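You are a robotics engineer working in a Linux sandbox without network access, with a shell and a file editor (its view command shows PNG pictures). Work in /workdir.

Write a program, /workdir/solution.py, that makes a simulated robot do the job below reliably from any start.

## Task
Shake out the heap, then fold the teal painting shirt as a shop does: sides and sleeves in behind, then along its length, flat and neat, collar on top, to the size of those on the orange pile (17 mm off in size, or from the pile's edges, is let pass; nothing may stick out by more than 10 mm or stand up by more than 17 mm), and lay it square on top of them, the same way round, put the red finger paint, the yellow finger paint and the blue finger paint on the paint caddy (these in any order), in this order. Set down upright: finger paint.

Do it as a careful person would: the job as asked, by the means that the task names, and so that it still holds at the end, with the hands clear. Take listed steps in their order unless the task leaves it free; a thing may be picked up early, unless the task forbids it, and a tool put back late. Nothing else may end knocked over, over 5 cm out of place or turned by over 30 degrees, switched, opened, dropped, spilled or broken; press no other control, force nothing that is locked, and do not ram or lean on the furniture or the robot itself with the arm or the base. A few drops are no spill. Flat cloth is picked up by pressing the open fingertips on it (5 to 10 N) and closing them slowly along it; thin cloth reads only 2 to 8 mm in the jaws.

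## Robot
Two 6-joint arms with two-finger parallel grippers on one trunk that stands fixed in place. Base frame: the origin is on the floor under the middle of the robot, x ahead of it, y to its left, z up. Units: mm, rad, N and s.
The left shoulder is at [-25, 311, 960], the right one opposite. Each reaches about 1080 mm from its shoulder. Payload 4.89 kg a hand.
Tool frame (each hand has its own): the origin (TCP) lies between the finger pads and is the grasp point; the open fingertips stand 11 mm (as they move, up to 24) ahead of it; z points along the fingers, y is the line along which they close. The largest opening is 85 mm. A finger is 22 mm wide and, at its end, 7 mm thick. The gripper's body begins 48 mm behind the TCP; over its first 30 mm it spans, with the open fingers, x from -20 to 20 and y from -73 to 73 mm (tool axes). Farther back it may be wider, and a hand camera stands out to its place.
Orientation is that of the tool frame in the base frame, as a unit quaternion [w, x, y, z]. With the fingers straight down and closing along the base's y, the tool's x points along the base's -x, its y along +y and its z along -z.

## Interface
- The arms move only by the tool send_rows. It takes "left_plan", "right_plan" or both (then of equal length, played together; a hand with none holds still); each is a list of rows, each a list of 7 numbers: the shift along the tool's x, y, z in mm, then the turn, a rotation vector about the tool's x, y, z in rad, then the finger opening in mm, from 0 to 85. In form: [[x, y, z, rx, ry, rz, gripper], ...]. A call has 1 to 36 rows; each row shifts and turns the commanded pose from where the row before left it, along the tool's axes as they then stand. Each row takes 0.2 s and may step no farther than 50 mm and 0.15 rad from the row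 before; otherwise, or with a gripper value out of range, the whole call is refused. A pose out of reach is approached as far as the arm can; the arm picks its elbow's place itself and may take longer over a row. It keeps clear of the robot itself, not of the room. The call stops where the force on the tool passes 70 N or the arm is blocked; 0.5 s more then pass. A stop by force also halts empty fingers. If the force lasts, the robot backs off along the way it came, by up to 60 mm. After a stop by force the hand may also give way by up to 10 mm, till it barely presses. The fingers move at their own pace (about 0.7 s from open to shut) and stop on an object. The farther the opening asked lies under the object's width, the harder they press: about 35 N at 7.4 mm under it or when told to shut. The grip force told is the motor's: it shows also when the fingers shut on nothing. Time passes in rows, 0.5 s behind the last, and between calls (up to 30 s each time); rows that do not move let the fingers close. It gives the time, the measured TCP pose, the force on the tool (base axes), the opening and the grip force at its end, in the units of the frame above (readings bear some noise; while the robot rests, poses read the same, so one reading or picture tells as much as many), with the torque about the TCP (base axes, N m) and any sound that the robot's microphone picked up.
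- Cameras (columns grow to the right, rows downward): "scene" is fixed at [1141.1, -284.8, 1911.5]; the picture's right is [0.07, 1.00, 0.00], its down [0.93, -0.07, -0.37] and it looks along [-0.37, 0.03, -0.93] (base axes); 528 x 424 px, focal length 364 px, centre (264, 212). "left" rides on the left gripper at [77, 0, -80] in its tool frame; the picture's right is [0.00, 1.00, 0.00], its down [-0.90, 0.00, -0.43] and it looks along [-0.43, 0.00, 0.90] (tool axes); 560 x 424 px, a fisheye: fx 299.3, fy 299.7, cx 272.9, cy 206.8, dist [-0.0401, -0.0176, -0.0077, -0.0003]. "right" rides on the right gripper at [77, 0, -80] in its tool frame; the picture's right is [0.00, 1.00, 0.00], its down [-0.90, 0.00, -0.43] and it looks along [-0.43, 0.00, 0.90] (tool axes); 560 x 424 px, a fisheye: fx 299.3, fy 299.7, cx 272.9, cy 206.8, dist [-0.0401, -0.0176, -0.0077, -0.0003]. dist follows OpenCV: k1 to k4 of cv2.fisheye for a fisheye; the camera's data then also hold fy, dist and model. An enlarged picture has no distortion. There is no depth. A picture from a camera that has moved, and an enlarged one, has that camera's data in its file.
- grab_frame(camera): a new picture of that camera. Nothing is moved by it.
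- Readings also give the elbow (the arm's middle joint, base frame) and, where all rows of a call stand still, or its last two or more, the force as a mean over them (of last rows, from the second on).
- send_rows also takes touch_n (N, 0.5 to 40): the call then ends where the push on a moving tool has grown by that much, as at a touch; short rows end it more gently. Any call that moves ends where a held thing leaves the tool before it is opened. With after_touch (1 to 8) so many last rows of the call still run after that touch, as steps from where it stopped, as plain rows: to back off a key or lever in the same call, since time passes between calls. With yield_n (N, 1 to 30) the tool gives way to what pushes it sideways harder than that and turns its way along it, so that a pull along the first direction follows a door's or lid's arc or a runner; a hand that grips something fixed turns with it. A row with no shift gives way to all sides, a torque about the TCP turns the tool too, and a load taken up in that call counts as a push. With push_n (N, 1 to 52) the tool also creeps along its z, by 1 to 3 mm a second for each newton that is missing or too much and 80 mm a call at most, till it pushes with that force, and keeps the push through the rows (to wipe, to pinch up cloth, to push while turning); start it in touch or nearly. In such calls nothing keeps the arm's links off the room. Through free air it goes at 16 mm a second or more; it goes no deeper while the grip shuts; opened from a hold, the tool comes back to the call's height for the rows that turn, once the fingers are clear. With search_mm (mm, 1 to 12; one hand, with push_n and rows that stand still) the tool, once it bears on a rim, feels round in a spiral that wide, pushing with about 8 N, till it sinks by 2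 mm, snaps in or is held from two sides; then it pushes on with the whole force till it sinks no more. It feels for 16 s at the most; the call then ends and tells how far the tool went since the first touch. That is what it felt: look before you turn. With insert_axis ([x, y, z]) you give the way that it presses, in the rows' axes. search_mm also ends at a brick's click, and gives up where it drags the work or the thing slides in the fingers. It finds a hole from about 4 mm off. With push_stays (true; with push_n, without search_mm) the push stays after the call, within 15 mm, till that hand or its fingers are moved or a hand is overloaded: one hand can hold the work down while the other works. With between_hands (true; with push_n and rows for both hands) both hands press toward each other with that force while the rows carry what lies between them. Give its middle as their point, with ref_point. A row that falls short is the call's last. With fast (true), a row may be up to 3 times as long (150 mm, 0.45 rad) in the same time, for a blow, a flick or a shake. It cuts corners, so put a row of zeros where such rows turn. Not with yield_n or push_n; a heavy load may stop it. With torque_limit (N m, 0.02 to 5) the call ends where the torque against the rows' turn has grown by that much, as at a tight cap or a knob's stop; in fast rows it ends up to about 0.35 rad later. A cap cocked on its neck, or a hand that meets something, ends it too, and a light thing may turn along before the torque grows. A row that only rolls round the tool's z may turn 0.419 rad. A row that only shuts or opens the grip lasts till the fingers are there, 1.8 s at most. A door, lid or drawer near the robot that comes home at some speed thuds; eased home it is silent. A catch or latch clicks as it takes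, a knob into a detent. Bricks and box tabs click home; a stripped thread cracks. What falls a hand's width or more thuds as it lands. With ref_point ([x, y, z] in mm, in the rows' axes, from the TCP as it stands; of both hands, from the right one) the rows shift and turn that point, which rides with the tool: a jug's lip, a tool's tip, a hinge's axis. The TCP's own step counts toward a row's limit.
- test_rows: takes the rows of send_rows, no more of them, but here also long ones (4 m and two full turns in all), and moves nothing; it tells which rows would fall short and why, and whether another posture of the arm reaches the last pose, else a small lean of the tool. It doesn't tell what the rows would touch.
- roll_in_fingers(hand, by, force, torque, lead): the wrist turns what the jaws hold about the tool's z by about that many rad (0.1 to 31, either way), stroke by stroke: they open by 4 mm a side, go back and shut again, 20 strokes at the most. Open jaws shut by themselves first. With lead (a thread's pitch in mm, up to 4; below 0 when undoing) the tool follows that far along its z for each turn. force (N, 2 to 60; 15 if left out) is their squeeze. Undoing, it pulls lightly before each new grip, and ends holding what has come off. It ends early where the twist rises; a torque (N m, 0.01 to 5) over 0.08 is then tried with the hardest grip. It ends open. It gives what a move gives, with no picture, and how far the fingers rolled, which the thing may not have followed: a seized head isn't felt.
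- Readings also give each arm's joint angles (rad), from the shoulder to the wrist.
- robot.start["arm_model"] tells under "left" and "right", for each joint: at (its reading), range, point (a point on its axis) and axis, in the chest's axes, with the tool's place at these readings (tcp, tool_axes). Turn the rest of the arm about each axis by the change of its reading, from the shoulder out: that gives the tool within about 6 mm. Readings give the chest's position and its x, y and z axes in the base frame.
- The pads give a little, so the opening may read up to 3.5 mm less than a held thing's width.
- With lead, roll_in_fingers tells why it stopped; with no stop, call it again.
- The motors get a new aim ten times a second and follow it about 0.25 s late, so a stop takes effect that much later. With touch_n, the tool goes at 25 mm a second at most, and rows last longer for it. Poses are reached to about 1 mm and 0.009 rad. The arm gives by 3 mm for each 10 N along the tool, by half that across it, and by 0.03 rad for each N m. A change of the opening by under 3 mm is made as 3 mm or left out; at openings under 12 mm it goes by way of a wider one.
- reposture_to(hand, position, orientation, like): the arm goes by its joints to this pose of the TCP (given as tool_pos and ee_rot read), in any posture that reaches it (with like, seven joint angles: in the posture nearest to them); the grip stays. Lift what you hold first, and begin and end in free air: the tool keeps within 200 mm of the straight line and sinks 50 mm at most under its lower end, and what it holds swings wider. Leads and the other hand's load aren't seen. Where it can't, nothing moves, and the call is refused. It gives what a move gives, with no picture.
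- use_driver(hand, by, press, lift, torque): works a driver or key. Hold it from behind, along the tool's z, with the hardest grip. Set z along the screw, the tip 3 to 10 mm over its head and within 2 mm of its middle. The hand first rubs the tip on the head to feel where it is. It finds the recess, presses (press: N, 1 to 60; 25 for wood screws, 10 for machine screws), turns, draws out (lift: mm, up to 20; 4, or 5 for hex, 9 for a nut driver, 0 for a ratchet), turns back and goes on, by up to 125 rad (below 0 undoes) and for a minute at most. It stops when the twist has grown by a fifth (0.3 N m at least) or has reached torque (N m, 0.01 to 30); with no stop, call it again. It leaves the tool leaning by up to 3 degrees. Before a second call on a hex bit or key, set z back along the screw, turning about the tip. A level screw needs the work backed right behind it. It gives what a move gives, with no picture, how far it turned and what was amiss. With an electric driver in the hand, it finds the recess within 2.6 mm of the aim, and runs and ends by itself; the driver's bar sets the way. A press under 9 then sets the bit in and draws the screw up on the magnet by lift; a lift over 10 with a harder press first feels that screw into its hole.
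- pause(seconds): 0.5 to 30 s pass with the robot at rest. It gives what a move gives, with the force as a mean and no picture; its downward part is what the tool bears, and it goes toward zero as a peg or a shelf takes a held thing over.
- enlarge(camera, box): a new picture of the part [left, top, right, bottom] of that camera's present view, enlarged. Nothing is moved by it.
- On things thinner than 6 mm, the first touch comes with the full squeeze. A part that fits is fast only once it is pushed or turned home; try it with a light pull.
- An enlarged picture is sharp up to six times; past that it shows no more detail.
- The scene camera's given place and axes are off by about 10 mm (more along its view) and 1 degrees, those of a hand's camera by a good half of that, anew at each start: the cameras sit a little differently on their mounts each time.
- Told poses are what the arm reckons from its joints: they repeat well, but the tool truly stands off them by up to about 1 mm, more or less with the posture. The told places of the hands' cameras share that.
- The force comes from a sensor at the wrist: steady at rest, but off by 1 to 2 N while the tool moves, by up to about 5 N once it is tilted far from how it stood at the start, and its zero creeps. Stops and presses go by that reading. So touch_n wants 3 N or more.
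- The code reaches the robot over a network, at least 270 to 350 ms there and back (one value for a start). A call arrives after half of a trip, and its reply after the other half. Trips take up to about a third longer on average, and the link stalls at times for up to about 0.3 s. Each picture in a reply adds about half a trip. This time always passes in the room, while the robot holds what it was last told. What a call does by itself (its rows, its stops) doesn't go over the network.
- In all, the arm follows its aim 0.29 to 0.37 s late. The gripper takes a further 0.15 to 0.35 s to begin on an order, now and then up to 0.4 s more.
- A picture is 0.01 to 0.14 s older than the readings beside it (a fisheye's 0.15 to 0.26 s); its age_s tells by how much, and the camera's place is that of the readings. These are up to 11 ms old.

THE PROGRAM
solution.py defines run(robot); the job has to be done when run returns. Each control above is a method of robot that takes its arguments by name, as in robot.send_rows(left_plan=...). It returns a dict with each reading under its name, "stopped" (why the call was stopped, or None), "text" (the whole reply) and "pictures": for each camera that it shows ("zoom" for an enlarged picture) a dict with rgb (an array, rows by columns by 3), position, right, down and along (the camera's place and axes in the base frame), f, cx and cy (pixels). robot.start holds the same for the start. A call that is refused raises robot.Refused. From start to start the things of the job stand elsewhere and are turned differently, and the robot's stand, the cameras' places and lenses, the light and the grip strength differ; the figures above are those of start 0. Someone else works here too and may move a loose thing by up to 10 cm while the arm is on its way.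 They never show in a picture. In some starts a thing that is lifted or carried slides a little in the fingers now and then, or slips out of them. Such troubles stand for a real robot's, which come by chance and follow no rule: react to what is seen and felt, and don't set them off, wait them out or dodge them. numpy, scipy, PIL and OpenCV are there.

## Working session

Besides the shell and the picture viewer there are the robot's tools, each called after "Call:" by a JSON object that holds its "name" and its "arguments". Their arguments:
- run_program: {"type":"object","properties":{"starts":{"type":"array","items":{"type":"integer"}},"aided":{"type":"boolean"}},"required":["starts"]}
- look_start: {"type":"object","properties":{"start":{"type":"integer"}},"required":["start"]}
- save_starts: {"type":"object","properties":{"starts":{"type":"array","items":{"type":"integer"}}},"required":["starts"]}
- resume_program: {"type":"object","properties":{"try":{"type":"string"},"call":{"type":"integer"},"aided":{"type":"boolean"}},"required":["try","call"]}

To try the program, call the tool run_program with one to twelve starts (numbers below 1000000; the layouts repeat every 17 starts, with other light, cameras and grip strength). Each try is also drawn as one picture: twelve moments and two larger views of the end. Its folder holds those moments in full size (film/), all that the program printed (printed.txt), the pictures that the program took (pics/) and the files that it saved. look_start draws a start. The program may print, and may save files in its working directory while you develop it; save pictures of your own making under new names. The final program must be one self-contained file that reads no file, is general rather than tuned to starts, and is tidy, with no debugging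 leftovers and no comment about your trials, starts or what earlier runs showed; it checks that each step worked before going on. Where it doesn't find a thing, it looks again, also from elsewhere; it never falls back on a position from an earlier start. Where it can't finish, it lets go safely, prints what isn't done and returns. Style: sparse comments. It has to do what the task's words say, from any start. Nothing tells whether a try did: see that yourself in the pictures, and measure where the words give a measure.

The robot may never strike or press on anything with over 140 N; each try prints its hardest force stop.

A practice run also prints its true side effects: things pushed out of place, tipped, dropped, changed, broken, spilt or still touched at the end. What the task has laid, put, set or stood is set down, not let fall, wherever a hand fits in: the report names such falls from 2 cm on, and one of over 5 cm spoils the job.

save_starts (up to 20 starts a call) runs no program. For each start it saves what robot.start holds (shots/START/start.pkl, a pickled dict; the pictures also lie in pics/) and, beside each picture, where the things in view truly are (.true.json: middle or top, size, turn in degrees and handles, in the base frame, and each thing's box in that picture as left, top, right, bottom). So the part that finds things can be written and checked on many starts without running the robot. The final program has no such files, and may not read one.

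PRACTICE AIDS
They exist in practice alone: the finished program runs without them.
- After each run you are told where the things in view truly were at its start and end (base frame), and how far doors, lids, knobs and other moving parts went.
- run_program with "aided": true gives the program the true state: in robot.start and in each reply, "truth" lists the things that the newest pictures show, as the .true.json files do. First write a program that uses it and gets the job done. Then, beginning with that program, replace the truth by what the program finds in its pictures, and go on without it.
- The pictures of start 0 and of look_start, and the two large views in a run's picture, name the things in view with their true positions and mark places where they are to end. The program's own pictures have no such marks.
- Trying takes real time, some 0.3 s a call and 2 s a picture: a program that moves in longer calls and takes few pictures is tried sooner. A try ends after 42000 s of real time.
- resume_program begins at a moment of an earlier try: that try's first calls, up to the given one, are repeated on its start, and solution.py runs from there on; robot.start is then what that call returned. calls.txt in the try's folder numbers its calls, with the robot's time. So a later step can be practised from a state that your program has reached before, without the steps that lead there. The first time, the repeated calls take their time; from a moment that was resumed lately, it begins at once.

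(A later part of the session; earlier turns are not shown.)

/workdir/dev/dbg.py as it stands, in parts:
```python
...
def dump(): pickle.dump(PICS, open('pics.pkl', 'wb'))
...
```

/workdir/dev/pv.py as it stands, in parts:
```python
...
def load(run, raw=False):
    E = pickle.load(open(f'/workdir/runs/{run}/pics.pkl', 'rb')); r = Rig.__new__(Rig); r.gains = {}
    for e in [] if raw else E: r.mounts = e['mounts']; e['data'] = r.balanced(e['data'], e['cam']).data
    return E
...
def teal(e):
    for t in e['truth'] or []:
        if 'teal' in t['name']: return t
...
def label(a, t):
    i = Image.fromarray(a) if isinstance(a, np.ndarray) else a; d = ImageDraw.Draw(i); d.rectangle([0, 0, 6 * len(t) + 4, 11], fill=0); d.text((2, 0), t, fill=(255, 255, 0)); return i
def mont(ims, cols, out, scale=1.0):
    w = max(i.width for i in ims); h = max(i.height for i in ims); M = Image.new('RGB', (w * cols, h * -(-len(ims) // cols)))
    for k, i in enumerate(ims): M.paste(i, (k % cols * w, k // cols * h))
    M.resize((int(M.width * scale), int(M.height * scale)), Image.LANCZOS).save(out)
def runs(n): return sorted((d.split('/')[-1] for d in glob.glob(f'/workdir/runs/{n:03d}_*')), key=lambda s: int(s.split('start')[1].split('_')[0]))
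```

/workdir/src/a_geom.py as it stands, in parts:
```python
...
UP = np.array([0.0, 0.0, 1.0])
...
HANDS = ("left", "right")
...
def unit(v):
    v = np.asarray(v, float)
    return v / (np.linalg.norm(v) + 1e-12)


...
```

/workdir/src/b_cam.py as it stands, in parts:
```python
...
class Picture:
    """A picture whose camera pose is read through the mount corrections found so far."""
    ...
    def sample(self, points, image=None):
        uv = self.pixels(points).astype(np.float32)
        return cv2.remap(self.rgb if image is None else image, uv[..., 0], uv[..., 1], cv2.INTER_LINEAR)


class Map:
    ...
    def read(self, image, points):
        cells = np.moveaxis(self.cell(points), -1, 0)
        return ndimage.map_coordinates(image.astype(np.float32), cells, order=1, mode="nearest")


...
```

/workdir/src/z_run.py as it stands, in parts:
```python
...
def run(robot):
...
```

```bash
cd /workdir; cat dev/dbg.py; cat dev/e15.py | head -60; echo ----; cat dev/e16.py | head -40; echo ----; cat dev/e17.py; echo; ls runs/036*/ | head -30 | tr '\n' ' '; ls -d runs/03[0-9]* | tr '\n' ' '; cat runs/038_start368/calls.txt | sed -n 25,55p | cut -c1-150
```

```text
import time, pickle
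def log(*a):
    with open('log.txt', 'a') as f: print(*a, file=f)
def I(v): return [int(round(x)) for x in v]
def shirt_of(reply):
    for t in reply.get('truth', []):
        if 'teal' in t['name']: return t
PICS = []; TAG = ['']
_call = Rig.call
def _logged(s, name, **k):
    t = time.time(); o = _call(s, name, **k); l = s.reading; s.n = getattr(s, 'n', 0) + 1
    T = shirt_of(o); extra = ''
    if T:
        if T['own_corners'] != getattr(s, 'truth', {}).get('own_corners'): extra = ' T' + ''.join(str(I(c)) for c in T['own_corners'] + [T['neck']]).replace(' ', '') + f" {T['lies_open']} {T['top_z']:.0f}"
        s.truth = T
    for cam, d in (o.get('pictures') or {}).items():
        PICS.append(dict(tag=TAG[0], n=s.n, cam='scene' if cam == 'zoom' else cam, zoom=cam == 'zoom', data=d, truth=o.get('truth'), mounts=s.mounts, told=dict(s.told), edge=getattr(s, 'edge', None)))
    if name not in ('grab_frame', 'enlarge') or extra:
        log(f"{s.n} {name[:4]} r{time.time()-t:.0f} t={o.get('time')} {(o.get('stopped') or '')[:70]}" + ''.join(
        f"|{h[0]}{I(l[h+'_tool_pos'])}F{I(l[h+'_force'])}o{l[h+'_opening']}".replace(' ', '') for h in HANDS if h + '_plan' in k or k.get('hand') == h) + extra)
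    return o
Rig.call = _logged
_play = Rig.play
def _checked(rig, *paths, **k):
    n = max(len(p.rows) for p in paths); P = {h: [rig.told[h]] * n for h in HANDS}
    for p in paths:
        P[p.hand] = [r[:2] for r in p.wait(n - len(p.rows)).rows]
        m, i = min((spare(p.hand, r[0], r[1]), i) for i, r in enumerate(p.rows)); q, left = joints(p.hand, *p.rows[i][:2])
        if m < 1: log('   SPARE', TAG[0], p.hand, i, '/', len(p.rows), round(m), I(p.rows[i][0]), q.round(2), round(left))
        if getattr(rig, 'edge_x', None):
            def room(r):
                b = bones(p.hand, r[0], r[1])[1][:31]; return np.hypot(np.maximum(0, rig.edge_x - b[:, 0]), np.maximum(0, b[:, 2] - TABLE)).min()
            m, i = min((room(r), i) for i, r in enumerate(p.rows))
            if m < 78: log('   SPARE table', TAG[0], p.hand, round(m), i, '/', len(p.rows))
    g, i = min((elbow_room(a, b), i) for i, (a, b) in enumerate(zip(P['left'], P['right'])))
    if g < 0: log('   SPARE gap', TAG[0], round(g), i, '/', n, I(P['left'][i][0]), I(P['right'][i][0]))
    if TAG[0] in ('fold_onto_pile', 'fold_sides') and n > 20:
        for p in paths:
            steps = np.linalg.norm(np.diff([p.start] + [r[0] for r in p.rows], axis=0), axis=1)
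            if rig.grip[p.hand] == 0 and p.grip > 0 and steps[:14].max() > 49: log('   SPARE split', TAG[0], p.hand, steps[:14].round())
    ok = _play(rig, *paths, **k)
    if not ok and not rig.reading['stopped']:
        log('   SHORT', TAG[0], [I(p.p) for p in paths])
        for p in paths:
            a, A = rig.told[p.hand]; log('     q', rig.reading[p.hand + '_joint angles'], 'want', joints(p.hand, p.p, p.R)[0].round(2), 'left', turn_of(A.T @ p.R).round(2))
            try: log('     ', rig.robot.test_rows(**{p.hand + '_plan': [[float(v) for v in (*(A.T @ (p.p - a)), *turn_of(A.T @ p.R), p.grip)]]})['text'][:400].replace('\n', ' '))
            except Exception as e: log('     ', str(e)[:100])
    return ok
Rig.play = _checked
def traced(cls, *names):
    for name in names:
        def f(self, *a, _f=getattr(cls, name), _n=name, **k):
            old = TAG[0]; TAG[0] = _n; log('==', _n)
            try: r = _f(self, *a, **k)
            finally: TAG[0] = old
            if r is not None: log('  ->', _n, *([np.round(x, 1).tolist() if isinstance(x, (np.ndarray, float)) else x for x in r] if isinstance(r, (tuple, list)) else [r]))
            return r
        setattr(cls, name, f)
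_cv = Table.clear_view
def _clear(t, paths=None): t.rig.edge_x = t.edge; return _cv(t, paths)
Table.clear_view = _clear
_hover = Hands.hover
def _hov(self, spots, z, opening):
    log('  spots', *[(h, I(P), 'az', round(np.degrees(azimuth(R[:, 1])) - 90), 'tilt', round(np.degrees(np.arccos(-R[2, 2] * .99999)))) for h, (P, R) in spots.items()]); return _hover(self, spots, z, opening)
Hands.hover = _hov
def dump(): pickle.dump(PICS, open('pics.pkl', 'wb'))
HEAPS = {0: [737, 237], 1: [866, 495], 2: [747, 443], 3: [861, 192], 4: [735, 435], 5: [789, 138], 6: [748, 143], 7: [791, 491], 8: [802, 238], 9: [815, 247], 10: [850, 389], 11: [817, 239], 12: [799, 245], 13: [854, 490], 14: [787, 341], 15: [824, 398], 16: [788, 496]}
def layout_of(robot):
    T = shirt_of(robot.start)
    return min(HEAPS, key=lambda k: np.hypot(*np.subtract(HEAPS[k], T['centre'][:2]))) if T else globals().get('LAYOUT', 0)
def side_view(s):
    rig = s.rig; h = 'right'; best = None
    for az in (90, 80, 70, 60, 50):
        R = aim(s.table.facing + rad(az), rad(78), rad(90)); p = viewing(s.table.pile + 35 * UP, R, 250, (-0.3, 0, 0.954))
        if spare(h, p, R) > 5 and spare(h, p + 120 * UP, R) > 5 and s.hands.headroom(p, R) > 0: break
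    else: return
    s.go(rig.path(h).to(p + 120 * UP, R, 85).to(p).wait(2)); rig.picture(h)
def stereo(s, tag, c, h='left', d=230):
    old = TAG[0]; TAG[0] = tag; rig = s.rig; az = outward(h, c)
    for off, tilt in ((0, 25), (0, 5), (35, 28), (-35, 28)):
        R = aim(az + rad(off), rad(tilt)); p = viewing(c, R, d, (-0.2, 0, 0.98))
        if spare(h, p, R) > 3: s.go(rig.path(h).to(p, R, 85).wait(2)); rig.picture(h)
    TAG[0] = old
STEPS = 'hang_by_cuff take_free_cuff shake_and_spread turn_over fold_sides fold_onto_pile'.split()
traced(Table, 'survey'); traced(Shirt, *STEPS, 'find_free_cuff'); traced(Paints, 'pick', 'set_down', 'follow_caddy')
_ps = Paints.survey
def _s(self):
    TAG[0] = 'psurvey'; _ps(self); log('pots', {c: (I(p), round(np.degrees(np.arccos(min(1, a[2]))))) for c, (p, a) in self.pots.items()}, 'caddy', I(self.caddy[0]), round(np.degrees(self.caddy[1])))
Paints.survey = _s
_hold = Hands.check_hold
def _ch(self, hands=HANDS):
    if TAG[0] in STEPS[2:] and self.rig.told['left'][0][2] > 950: self.rig.picture('scene')
    _hold(self, hands)
Hands.check_hold = _ch
_carry = Hands.carry
def _c(h, keys, calm=1, pose=None):
    if TAG[0] == 'fold_onto_pile' and calm == 1: log('  ahead', round((keys[2][:3] - h.table.pile) @ heading(h.table.facing)), 'pitch', keys[1][5])
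    paths = _carry(h, keys, calm, pose)
    if 0: log('  GRASP raised', [round(r[0][2] + 20 * r[1][2, 2] - q[0][2] - 20 * q[1][2, 2]) for r, q in zip(paths[0].rows, paths[1].rows)][-18::3])
    return paths
Hands.carry = _c
PAINT = range(17)
def variant(s, k): pass
def run(robot):
    rig = Rig(robot); t = Table(rig); s = Shirt(rig, t)
    try:
        variant(s, layout_of(robot)); t.survey(); log('edge', t.edge, 'right', round(t.right), 'pile', I(t.pile), round(np.degrees(t.facing), 1))
        for name in STEPS: getattr(s, name)()
        s.check_on_pile(); TAG[0] = 'end'; t.look(t.pile, 200); stereo(s, 'packet3d', t.pile + 30 * UP)
    except Trouble as e:
        log('TROUBLE', e); TAG[0] = 'trouble'; rig.picture('scene'); dump(); return
    try:
        if layout_of(robot) in PAINT: Paints(rig, t).put_away()
    except Trouble as e: log('TROUBLE', e); TAG[0] = 'trouble'; rig.picture('scene')
    finally: dump()
----
_on = Shirt.on_pile
def _o(s):
    old = TAG[0]; TAG[0] = 'laid'; rim = _on(s); TAG[0] = old; y = rim[np.abs(rim[:, 0] - 65) < 20, 1]
    log('  LAID', round(y.max()), round(y.min()), 'far', round(rim[:, 0].max()), 'top', getattr(s.rig, 'truth', {}).get('top_z')); return rim
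Shirt.on_pile = _o
_lay = Shirt.lay_on_pile
def _l(s, lift, pose, aside, splay): log('  LAY', round(aside), round(splay, 3)); return _lay(s, lift, pose, aside, splay)
Shirt.lay_on_pile = _l
----
_run = run
def run(robot):
    k = layout_of(robot); seen = [0]
    def boom(*a, **kw): log('BOOM'); raise Trouble('forced')
    _h = Hands.check_hold
    def nth(n):
        def f(s, *a):
            seen[0] += 1
            if seen[0] == n: boom()
            _h(s, *a)
        Hands.check_hold = f
    if k == 0: nth(1)
    if k == 9: nth(3)
    if k == 14: nth(7)
    if k == 12:
        for n in 'hang_by_cuff take_free_cuff shake_and_spread turn_over fold_sides fold_onto_pile check_on_pile'.split(): setattr(Shirt, n, lambda s: None)
        Paints.follow_caddy = boom
    if k == 11:
        _p = Hands.pinch; count = [0]
        def p(s, *a):
            count[0] += 1; ok = _p(s, *a); return ok and count[0] % 2 == 0
        Hands.pinch = p
        _f = find_orange; c2 = [0]
        def f(pic): c2[0] += 1; return _f(pic) if c2[0] > 1 else None
        globals()['find_orange'] = f
    _run(robot)

runs/036_start323/: calls.txt film film.png log.txt pics pics.pkl printed.txt solution.py  runs/036_start324/: calls.txt film film.png log.txt pics pics.pkl printed.txt solution.py  runs/036_start325/: calls.txt film film.png log.txt pics pics.pkl printed.txt solution.py  runs/030_start187 runs/030_start188 runs/030_start189 runs/030_start190 runs/030_start191 runs/030_start192 runs/030_start193 runs/030_start194 runs/030_start196 runs/030_start198 runs/030_start203 runs/030_start220 runs/031_start204 runs/031_start205 runs/031_start207 runs/031_start209 runs/031_start210 runs/031_start211 runs/031_start212 runs/031_start213 runs/031_start215 runs/031_start216 runs/031_start217 runs/031_start237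 runs/032_start238 runs/032_start239 runs/032_start240 runs/032_start241 runs/032_start242 runs/032_start243 runs/032_start244 runs/032_start247 runs/032_start249 runs/032_start250 runs/032_start251 runs/032_start254 runs/033_start255 runs/033_start256 runs/033_start257 runs/033_start259 runs/033_start263 runs/033_start264 runs/033_start265 runs/033_start266 runs/033_start267 runs/033_start268 runs/033_start269 runs/033_start270 runs/034_start272 runs/034_start273 runs/034_start274 runs/034_start275 runs/034_start276 runs/034_start277 runs/034_start278 runs/034_start279 runs/034_start281 runs/034_start284 runs/034_start285 runs/034_start288 runs/035_start290 runs/035_start291 runs/035_start292 runs/035_start293 runs/035_start295 runs/035_start296 runs/035_start302 runs/035_start305 runs/035_start307 runs/035_start313 runs/035_start319 runs/035_start322 runs/036_start323 runs/036_start324 runs/036_start325 runs/036_start327 runs/036_start328 runs/036_start330 runs/036_start333 runs/036_start336 runs/036_start338 runs/036_start339 runs/036_start353 runs/036_start356 runs/037_start340 runs/037_start349 runs/037_start351 runs/037_start352 runs/037_start354 runs/038_start357 runs/038_start358 runs/038_start359 runs/038_start360 runs/038_start361 runs/038_start362 runs/038_start363 runs/038_start364 runs/038_start365 runs/038_start366 runs/038_start367 runs/038_start368 runs/039_start368 25 46.8 s grab_frame
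26 49.0 s send_rows
27 49.3 s grab_frame
28 51.6 s send_rows
29 51.8 s grab_frame
30 54.1 s send_rows
31 54.4 s grab_frame
32 58.5 s send_rows
33 61.8 s send_rows
34 67.2 s send_rows
35 70.1 s send_rows
36 79.3 s send_rows
37 83.2 s send_rows
38 83.5 s enlarge
39 83.9 s enlarge
```

```bash
cd /workdir; cat dev/an.py | head -60
```

```text
"""an.py run[,run] [starts|-] [scale]: strip, packet and height map of each try, with numbers."""
exec(open('/workdir/dev/hm.py').read().split('ims = []')[0].split('"""', 2)[2]); import re
sel = sys.argv[2].split(',') if len(sys.argv) > 2 and sys.argv[2] != '-' else None; ims = []
def pts(T): return np.array(T['own_corners'] + [T['neck']])
for r in [r for n in sys.argv[1].split(',') for r in runs(int(n))]:
    s = r.split('start')[1]
    if sel and s not in sel: continue
    try: E = load(r)
    except Exception: print(s, 'no pics'); continue
    L = open(f'/workdir/runs/{r}/log.txt').read(); tiles = []; line = s + ' ' + ' '.join(re.findall(r'VAR (.*)', L))
    fs = [e for e in E if e['tag'] == 'fold_onto_pile' and e['zoom']]
    if fs:
        e = fs[0]; T = teal(e); C = pts(T); g = Map(C[4] + [0, -200, 0], [220, 300], 746); m = shirt_mask(pic(e), g)
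        try:
            X = [crossing(m, g, at(C[4] + [0, -d, 0], 746), heading(0)) for d in (50, 200, 350)]
            line += f" | w {[round(x[1][0] - x[0][0]) for x in X]} h0h1t2t3n {(C[:, 0] - X[0][0][0]).round().astype(int).tolist()} top {T['top_z']:.0f}"
        except Trouble: pass
        g = Map([0, 0], [245, 115], 0, 1.6); tiles.append(pic(e).sample(g.points @ rz(np.pi / 2).T + at(C[4] + [0, -195, 0], 746))[::-1, ::-1])
    es = [e for e in E if e['tag'] == 'end' and e['zoom']]
    if es:
        e = es[-1]; T = teal(e); P = [t for x in E for t in (x['truth'] or []) if 'folded' in t['name'] and t['centre'][2] > 765][-1]
        c = at(P['centre'], 796); Rz = rz(rad(P['yaw'] + 90)); g = Map([0, 0], [153, 135], 0, 1.0); rgb = pic(e).sample(g.points @ Rz.T + c)
        t0 = blobs(opened(is_teal(rgb), 2))[0]; m = ndimage.binary_fill_holes(blobs(opened(t0 | is_pale(rgb) & (hsv(rgb)[2] > .6) & hull(t0), 2))[0]); O = outline(m, g)
        W = []
        for x in (-85, -10, 65):
            try: a, b = crossing(m, g, np.array([x, 0, 0.]), heading(np.pi / 2)); W.append(f'{b[1]:.0f}/{a[1]:.0f}')
            except Trouble: W.append('-')
        C = (pts(T) - c) @ Rz
        line += f" | x {O[:,0].min():.0f}..{O[:,0].max():.0f} {np.ptp(O[:,0]):.0f}x{np.ptp(O[:,1]):.0f} {' '.join(W)} tips {C[2,1]-C[3,1]:.0f} n {C[4,1]:.0f} top {T['top_z']:.0f}"
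        im = Image.fromarray(rgb[::-1, ::-1].copy()); ImageDraw.Draw(im).rectangle([*px(g, np.array([114.5, 94.5])), *px(g, np.array([-114.5, -94.5]))], outline='yellow'); tiles.append(np.array(im))
        ps = [pic(e) for e in E if e['tag'] == 'packet3d' and e['cam'] != 'scene']
        if len(ps) > 1:
            Z, q = heights(ps, g.points @ Rz.T + at(c, 0), np.arange(770, 845, 1.0)); ok = (q > 0.3) & cv2.erode(m.astype(np.uint8), disc(8)).astype(bool)
            line += f" med {np.median(Z[ok]):.0f}"; col = cv2.applyColorMap(np.clip((Z - 780) * 255 / 50, 0, 255).astype(np.uint8), cv2.COLORMAP_TURBO)[..., ::-1] * ((q > 0.2) & m)[..., None]
            tiles.append(cv2.resize(col[::-1, ::-1].astype(np.uint8), None, fx=0.5, fy=0.5)); tiles[-1] = np.pad(tiles[-1], ((0, 306 - tiles[-1].shape[0]), (0, 0), (0, 0)))
    print(line.replace(', ', ','), *re.findall(r'TROUBLE.*', L))
    if tiles: ims.append(label(np.concatenate(tiles, 1), s))
mont(ims, min(3, len(ims)), '/workdir/pics/st.png', float(sys.argv[3]) if len(sys.argv) > 3 else 1.0)
```

```bash
cd /workdir; sed -n 1,25p dev/hm.py; cat runs/040_start368/log.txt | cut -c1-220 | tail -30; ls runs/040_start368/pics runs/039_start368/pics | tr '\n' ' '; diff runs/040_start368/solution.py solution.py | head -60
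```

```text
"""hm.py run[,run] tag [starts]: height maps by plane sweep."""
exec(open('/workdir/dev/pv.py').read())
def heights(ps, place, zs):
    cost = []
    for z in zs:
        pts = place.copy(); pts[..., 2] = z; G = []; V = []
        for p in ps:
            rgb = p.sample(pts).astype(np.float32); g = np.log(rgb.sum(-1) + 20); g = cv2.GaussianBlur(g, (0, 0), .6) - cv2.GaussianBlur(g, (0, 0), 2.5)
            G.append(g / np.sqrt(cv2.GaussianBlur(g * g, (0, 0), 3) + 1e-5))
        cost.append(sum(cv2.GaussianBlur(a * b, (0, 0), 3.5) for i, a in enumerate(G) for b in G[:i]) / (len(G) * (len(G) - 1) / 2))
    cost = ndimage.gaussian_filter1d(np.array(cost), 0.8, axis=0); return ndimage.median_filter(zs[cost.argmax(0)], 7), cost.max(0)
ims = []; tag = sys.argv[2]; sel = sys.argv[3].split(',') if len(sys.argv) > 3 else None
for r in [r for n in sys.argv[1].split(',') for r in runs(int(n))]:
    if sel and r.split('start')[1] not in sel: continue
    E = load(r); es = [e for e in E if e['tag'] == tag and e['cam'] != 'scene']
    if len(es) < 2: continue
    T = [teal(e) for e in es if teal(e)][-1]
    if tag == 'packet3d':
        P = [t for x in E for t in (x['truth'] or []) if 'folded' in t['name'] and t['centre'][2] > 765][-1]; c = at(P['centre'], 0); Rz = rz(rad([v for k, v in P.items() if 'turn' in k or 'yaw' in k][0] + 90)); g = Map([0, 0], [140, 130], 0); lo = 780
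    else: c = at(T['centre'], 0); Rz = rz(np.pi / 2); g = Map([0, 0], [240, 130], 0); lo = 740
    place = g.points @ Rz.T + c; ps = [pic(e) for e in es]; Z, q = heights(ps, place, np.arange(738, lo + 62, 1.0))
    place[..., 2] = Z; rgb = ps[0].sample(place); ok = (q > 0.3) & (Z > lo + 1)
    m = ndimage.binary_fill_holes(blobs(opened(is_teal(rgb), 2))[0]); O = outline(opened(m, 3), g)
    col = cv2.applyColorMap(np.clip((Z - lo) * 255 / 50, 0, 255).astype(np.uint8), cv2.COLORMAP_TURBO)[..., ::-1] * (q > 0.2)[..., None]
    zz = Z[m & ok]; print(r, tag, 'top', T['top_z'], 'pct 10/50/90/99', np.percentile(zz, [10, 50, 90, 99]), f"x {O[:,0].min():.0f}..{O[:,0].max():.0f} y {O[:,1].min():.0f}..{O[:,1].max():.0f}")
1 grab r4 t=None  T[528,-589,1047][495,-384,843][519,-163,1104][522,-568,1110][491,-368,1007] 0.23 1157
2 grab r5 t=None  T[528,-589,1046][502,-383,842][519,-163,1104][522,-568,1110][492,-369,1007] 0.23 1157
3 grab r5 t=None  T[526,-589,1046][499,-383,842][519,-163,1104][522,-568,1110][491,-368,1007] 0.24 1157
4 enla r5 t=None  T[526,-589,1046][502,-383,842][519,-163,1104][522,-568,1110][491,-368,1007] 0.24 1157
runs/039_start368/pics: 043_right.json 043_right.png 045_right.json 045_right.png 048_right.json 048_right.png  runs/040_start368/pics: 047_right.json 047_right.png 048_left.json 048_left.png 049_scene.json 049_scene.png 050_zoom.json 050_zoom.png 1404,1486c1404,1405
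< import time, pickle
< def log(*a):
<     with open('log.txt', 'a') as f: print(*a, file=f)
< def I(v): return [int(round(x)) for x in v]
< def shirt_of(reply):
<     for t in reply.get('truth', []):
<         if 'teal' in t['name']: return t
< PICS = []; TAG = ['']
< _call = Rig.call
< def _logged(s, name, **k):
<     t = time.time(); o = _call(s, name, **k); l = s.reading; s.n = getattr(s, 'n', 0) + 1
<     T = shirt_of(o); extra = ''
<     if T:
<         if T['own_corners'] != getattr(s, 'truth', {}).get('own_corners'): extra = ' T' + ''.join(str(I(c)) for c in T['own_corners'] + [T['neck']]).replace(' ', '') + f" {T['lies_open']} {T['top_z']:.0f}"
<         s.truth = T
<     for cam, d in (o.get('pictures') or {}).items():
<         PICS.append(dict(tag=TAG[0], n=s.n, cam='scene' if cam == 'zoom' else cam, zoom=cam == 'zoom', data=d, truth=o.get('truth'), mounts=s.mounts, told=dict(s.told), edge=getattr(s, 'edge', None)))
<     if name not in ('grab_frame', 'enlarge') or extra:
<         log(f"{s.n} {name[:4]} r{time.time()-t:.0f} t={o.get('time')} {(o.get('stopped') or '')[:70]}" + ''.join(
<         f"|{h[0]}{I(l[h+'_tool_pos'])}F{I(l[h+'_force'])}o{l[h+'_opening']}".replace(' ', '') for h in HANDS if h + '_plan' in k or k.get('hand') == h) + extra)
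<     return o
< Rig.call = _logged
< _play = Rig.play
< def _checked(rig, *paths, **k):
<     n = max(len(p.rows) for p in paths); P = {h: [rig.told[h]] * n for h in HANDS}
<     for p in paths:
<         P[p.hand] = [r[:2] for r in p.wait(n - len(p.rows)).rows]
<         m, i = min((spare(p.hand, r[0], r[1]), i) for i, r in enumerate(p.rows)); q, left = joints(p.hand, *p.rows[i][:2])
<         if m < 1: log('   SPARE', TAG[0], p.hand, i, '/', len(p.rows), round(m), I(p.rows[i][0]), q.round(2), round(left))
<         if getattr(rig, 'edge_x', None):
<             def room(r):
<                 b = bones(p.hand, r[0], r[1])[1][:31]; return np.hypot(np.maximum(0, rig.edge_x - b[:, 0]), np.maximum(0, b[:, 2] - TABLE)).min()
<             m, i = min((room(r), i) for i, r in enumerate(p.rows))
<             if m < 78: log('   SPARE table', TAG[0], p.hand, round(m), i, '/', len(p.rows))
<     g, i = min((elbow_room(a, b), i) for i, (a, b) in enumerate(zip(P['left'], P['right'])))
<     if g < 0: log('   SPARE gap', TAG[0], round(g), i, '/', n, I(P['left'][i][0]), I(P['right'][i][0]))
<     if TAG[0] in ('fold_onto_pile', 'fold_sides') and n > 20:
<         for p in paths:
<             steps = np.linalg.norm(np.diff([p.start] + [r[0] for r in p.rows], axis=0), axis=1)
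<             if rig.grip[p.hand] == 0 and p.grip > 0 and steps[:14].max() > 49: log('   SPARE split', TAG[0], p.hand, steps[:14].round())
<     ok = _play(rig, *paths, **k)
<     if not ok and not rig.reading['stopped']:
<         log('   SHORT', TAG[0], [I(p.p) for p in paths])
<         for p in paths:
<             a, A = rig.told[p.hand]; log('     q', rig.reading[p.hand + '_joint angles'], 'want', joints(p.hand, p.p, p.R)[0].round(2), 'left', turn_of(A.T @ p.R).round(2))
<             try: log('     ', rig.robot.test_rows(**{p.hand + '_plan': [[float(v) for v in (*(A.T @ (p.p - a)), *turn_of(A.T @ p.R), p.grip)]]})['text'][:400].replace('\n', ' '))
<             except Exception as e: log('     ', str(e)[:100])
<     return ok
< Rig.play = _checked
< def traced(cls, *names):
<     for name in names:
<         def f(self, *a, _f=getattr(cls, name), _n=name, **k):
<             old = TAG[0]; TAG[0] = _n; log('==', _n)
<             try: r = _f(self, *a, **k)
<             finally: TAG[0] = old
<             if r is not None: log('  ->', _n, *([np.round(x, 1).tolist() if isinstance(x, (np.ndarray, float)) else x for x in r] if isinstance(r, (tuple, list)) else [r]))
<             return r
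<         setattr(cls, name, f)
< _cv = Table.clear_view
```

```bash
cd /workdir; cat dev/pv.py; cat > dev/hg.py <<'E'
"""hg.py run[,run]: the shirt hanging from both cuffs, drawn on its plane."""
exec(open('/workdir/dev/pv.py').read())
ims = []; store = []
for r in [r for n in sys.argv[1].split(',') for r in runs(int(n))]:
    try: E = load(r)
    except Exception: continue
    es = [e for e in E if e['tag'] == 'shake_and_spread' and e['cam'] == 'scene' and not e['zoom']]
    for k, e in enumerate(es[:2]):
        store.append((r, k, e['data'], e['mounts'], e['told'], teal(e)))
pickle.dump(store, open('/workdir/dev/hang.pkl', 'wb')); print(len(store))
E
python3 dev/hg.py 30,31,32,33,34,35,36
```

```text
"""Helpers to look at the pictures of dev runs."""
import pickle, sys, numpy as np, glob
from PIL import Image, ImageDraw
exec(''.join(open(f).read() for f in sorted(glob.glob('/workdir/src/[a-d]_*.py'))))
def load(run, raw=False):
    E = pickle.load(open(f'/workdir/runs/{run}/pics.pkl', 'rb')); r = Rig.__new__(Rig); r.gains = {}
    for e in [] if raw else E: r.mounts = e['mounts']; e['data'] = r.balanced(e['data'], e['cam']).data
    return E
def pic(e): return Picture(e['data'], e['cam'], e['mounts'])
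def teal(e):
    for t in e['truth'] or []:
        if 'teal' in t['name']: return t
def top(e, centre, half, z=744, step=1.0):
    g = Map(centre, half, z, step); return pic(e).sample(g.points)[::-1, ::-1].copy(), g
def px(g, p):
    c = g.cell(p); return (g.shape[1] - 1 - c[..., 1], g.shape[0] - 1 - c[..., 0])
def label(a, t):
    i = Image.fromarray(a) if isinstance(a, np.ndarray) else a; d = ImageDraw.Draw(i); d.rectangle([0, 0, 6 * len(t) + 4, 11], fill=0); d.text((2, 0), t, fill=(255, 255, 0)); return i
def mont(ims, cols, out, scale=1.0):
    w = max(i.width for i in ims); h = max(i.height for i in ims); M = Image.new('RGB', (w * cols, h * -(-len(ims) // cols)))
    for k, i in enumerate(ims): M.paste(i, (k % cols * w, k // cols * h))
    M.resize((int(M.width * scale), int(M.height * scale)), Image.LANCZOS).save(out)
def runs(n): return sorted((d.split('/')[-1] for d in glob.glob(f'/workdir/runs/{n:03d}_*')), key=lambda s: int(s.split('start')[1].split('_')[0]))
166
```

```bash
cd /workdir; cat > dev/hg2.py <<'E'
exec(open('/workdir/dev/pv.py').read()); import json
S = pickle.load(open('/workdir/dev/hang.pkl', 'rb'))
def sheet(p, A, B):
    v = unit(A - B); c = (A + B) / 2
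    return c + np.arange(60, -440, -2.0)[:, None, None] * UP + np.arange(300, -300, -2.0)[:, None] * v
ims = []
sel = [s for s in S if s[1] == 1][-29:]
for r, k, d, m, told, T in sel:
    p = Picture(d, 'scene', m); A, B = (q + 20 * R[:, 2] for q, R in (told[h] for h in HANDS))
    ims.append(label(p.sample(sheet(p, A, B)), r[9:] + f' {k}'))
d = json.load(open('/workdir/runs/040_start368/pics/049_scene.json')); d['rgb'] = np.array(Image.open('/workdir/runs/040_start368/pics/049_scene.png').convert('RGB'))
p = Picture(d, 'scene', {'scene': np.zeros(6)}); ims.append(label(p.sample(sheet(p, np.array([521, -163, 1120.]), np.array([521, -573, 1120.]))), '368'))
mont(ims, 6, '/workdir/pics/st.png', 0.8)
E
python3 dev/hg2.py
```

```text
(no output)
```

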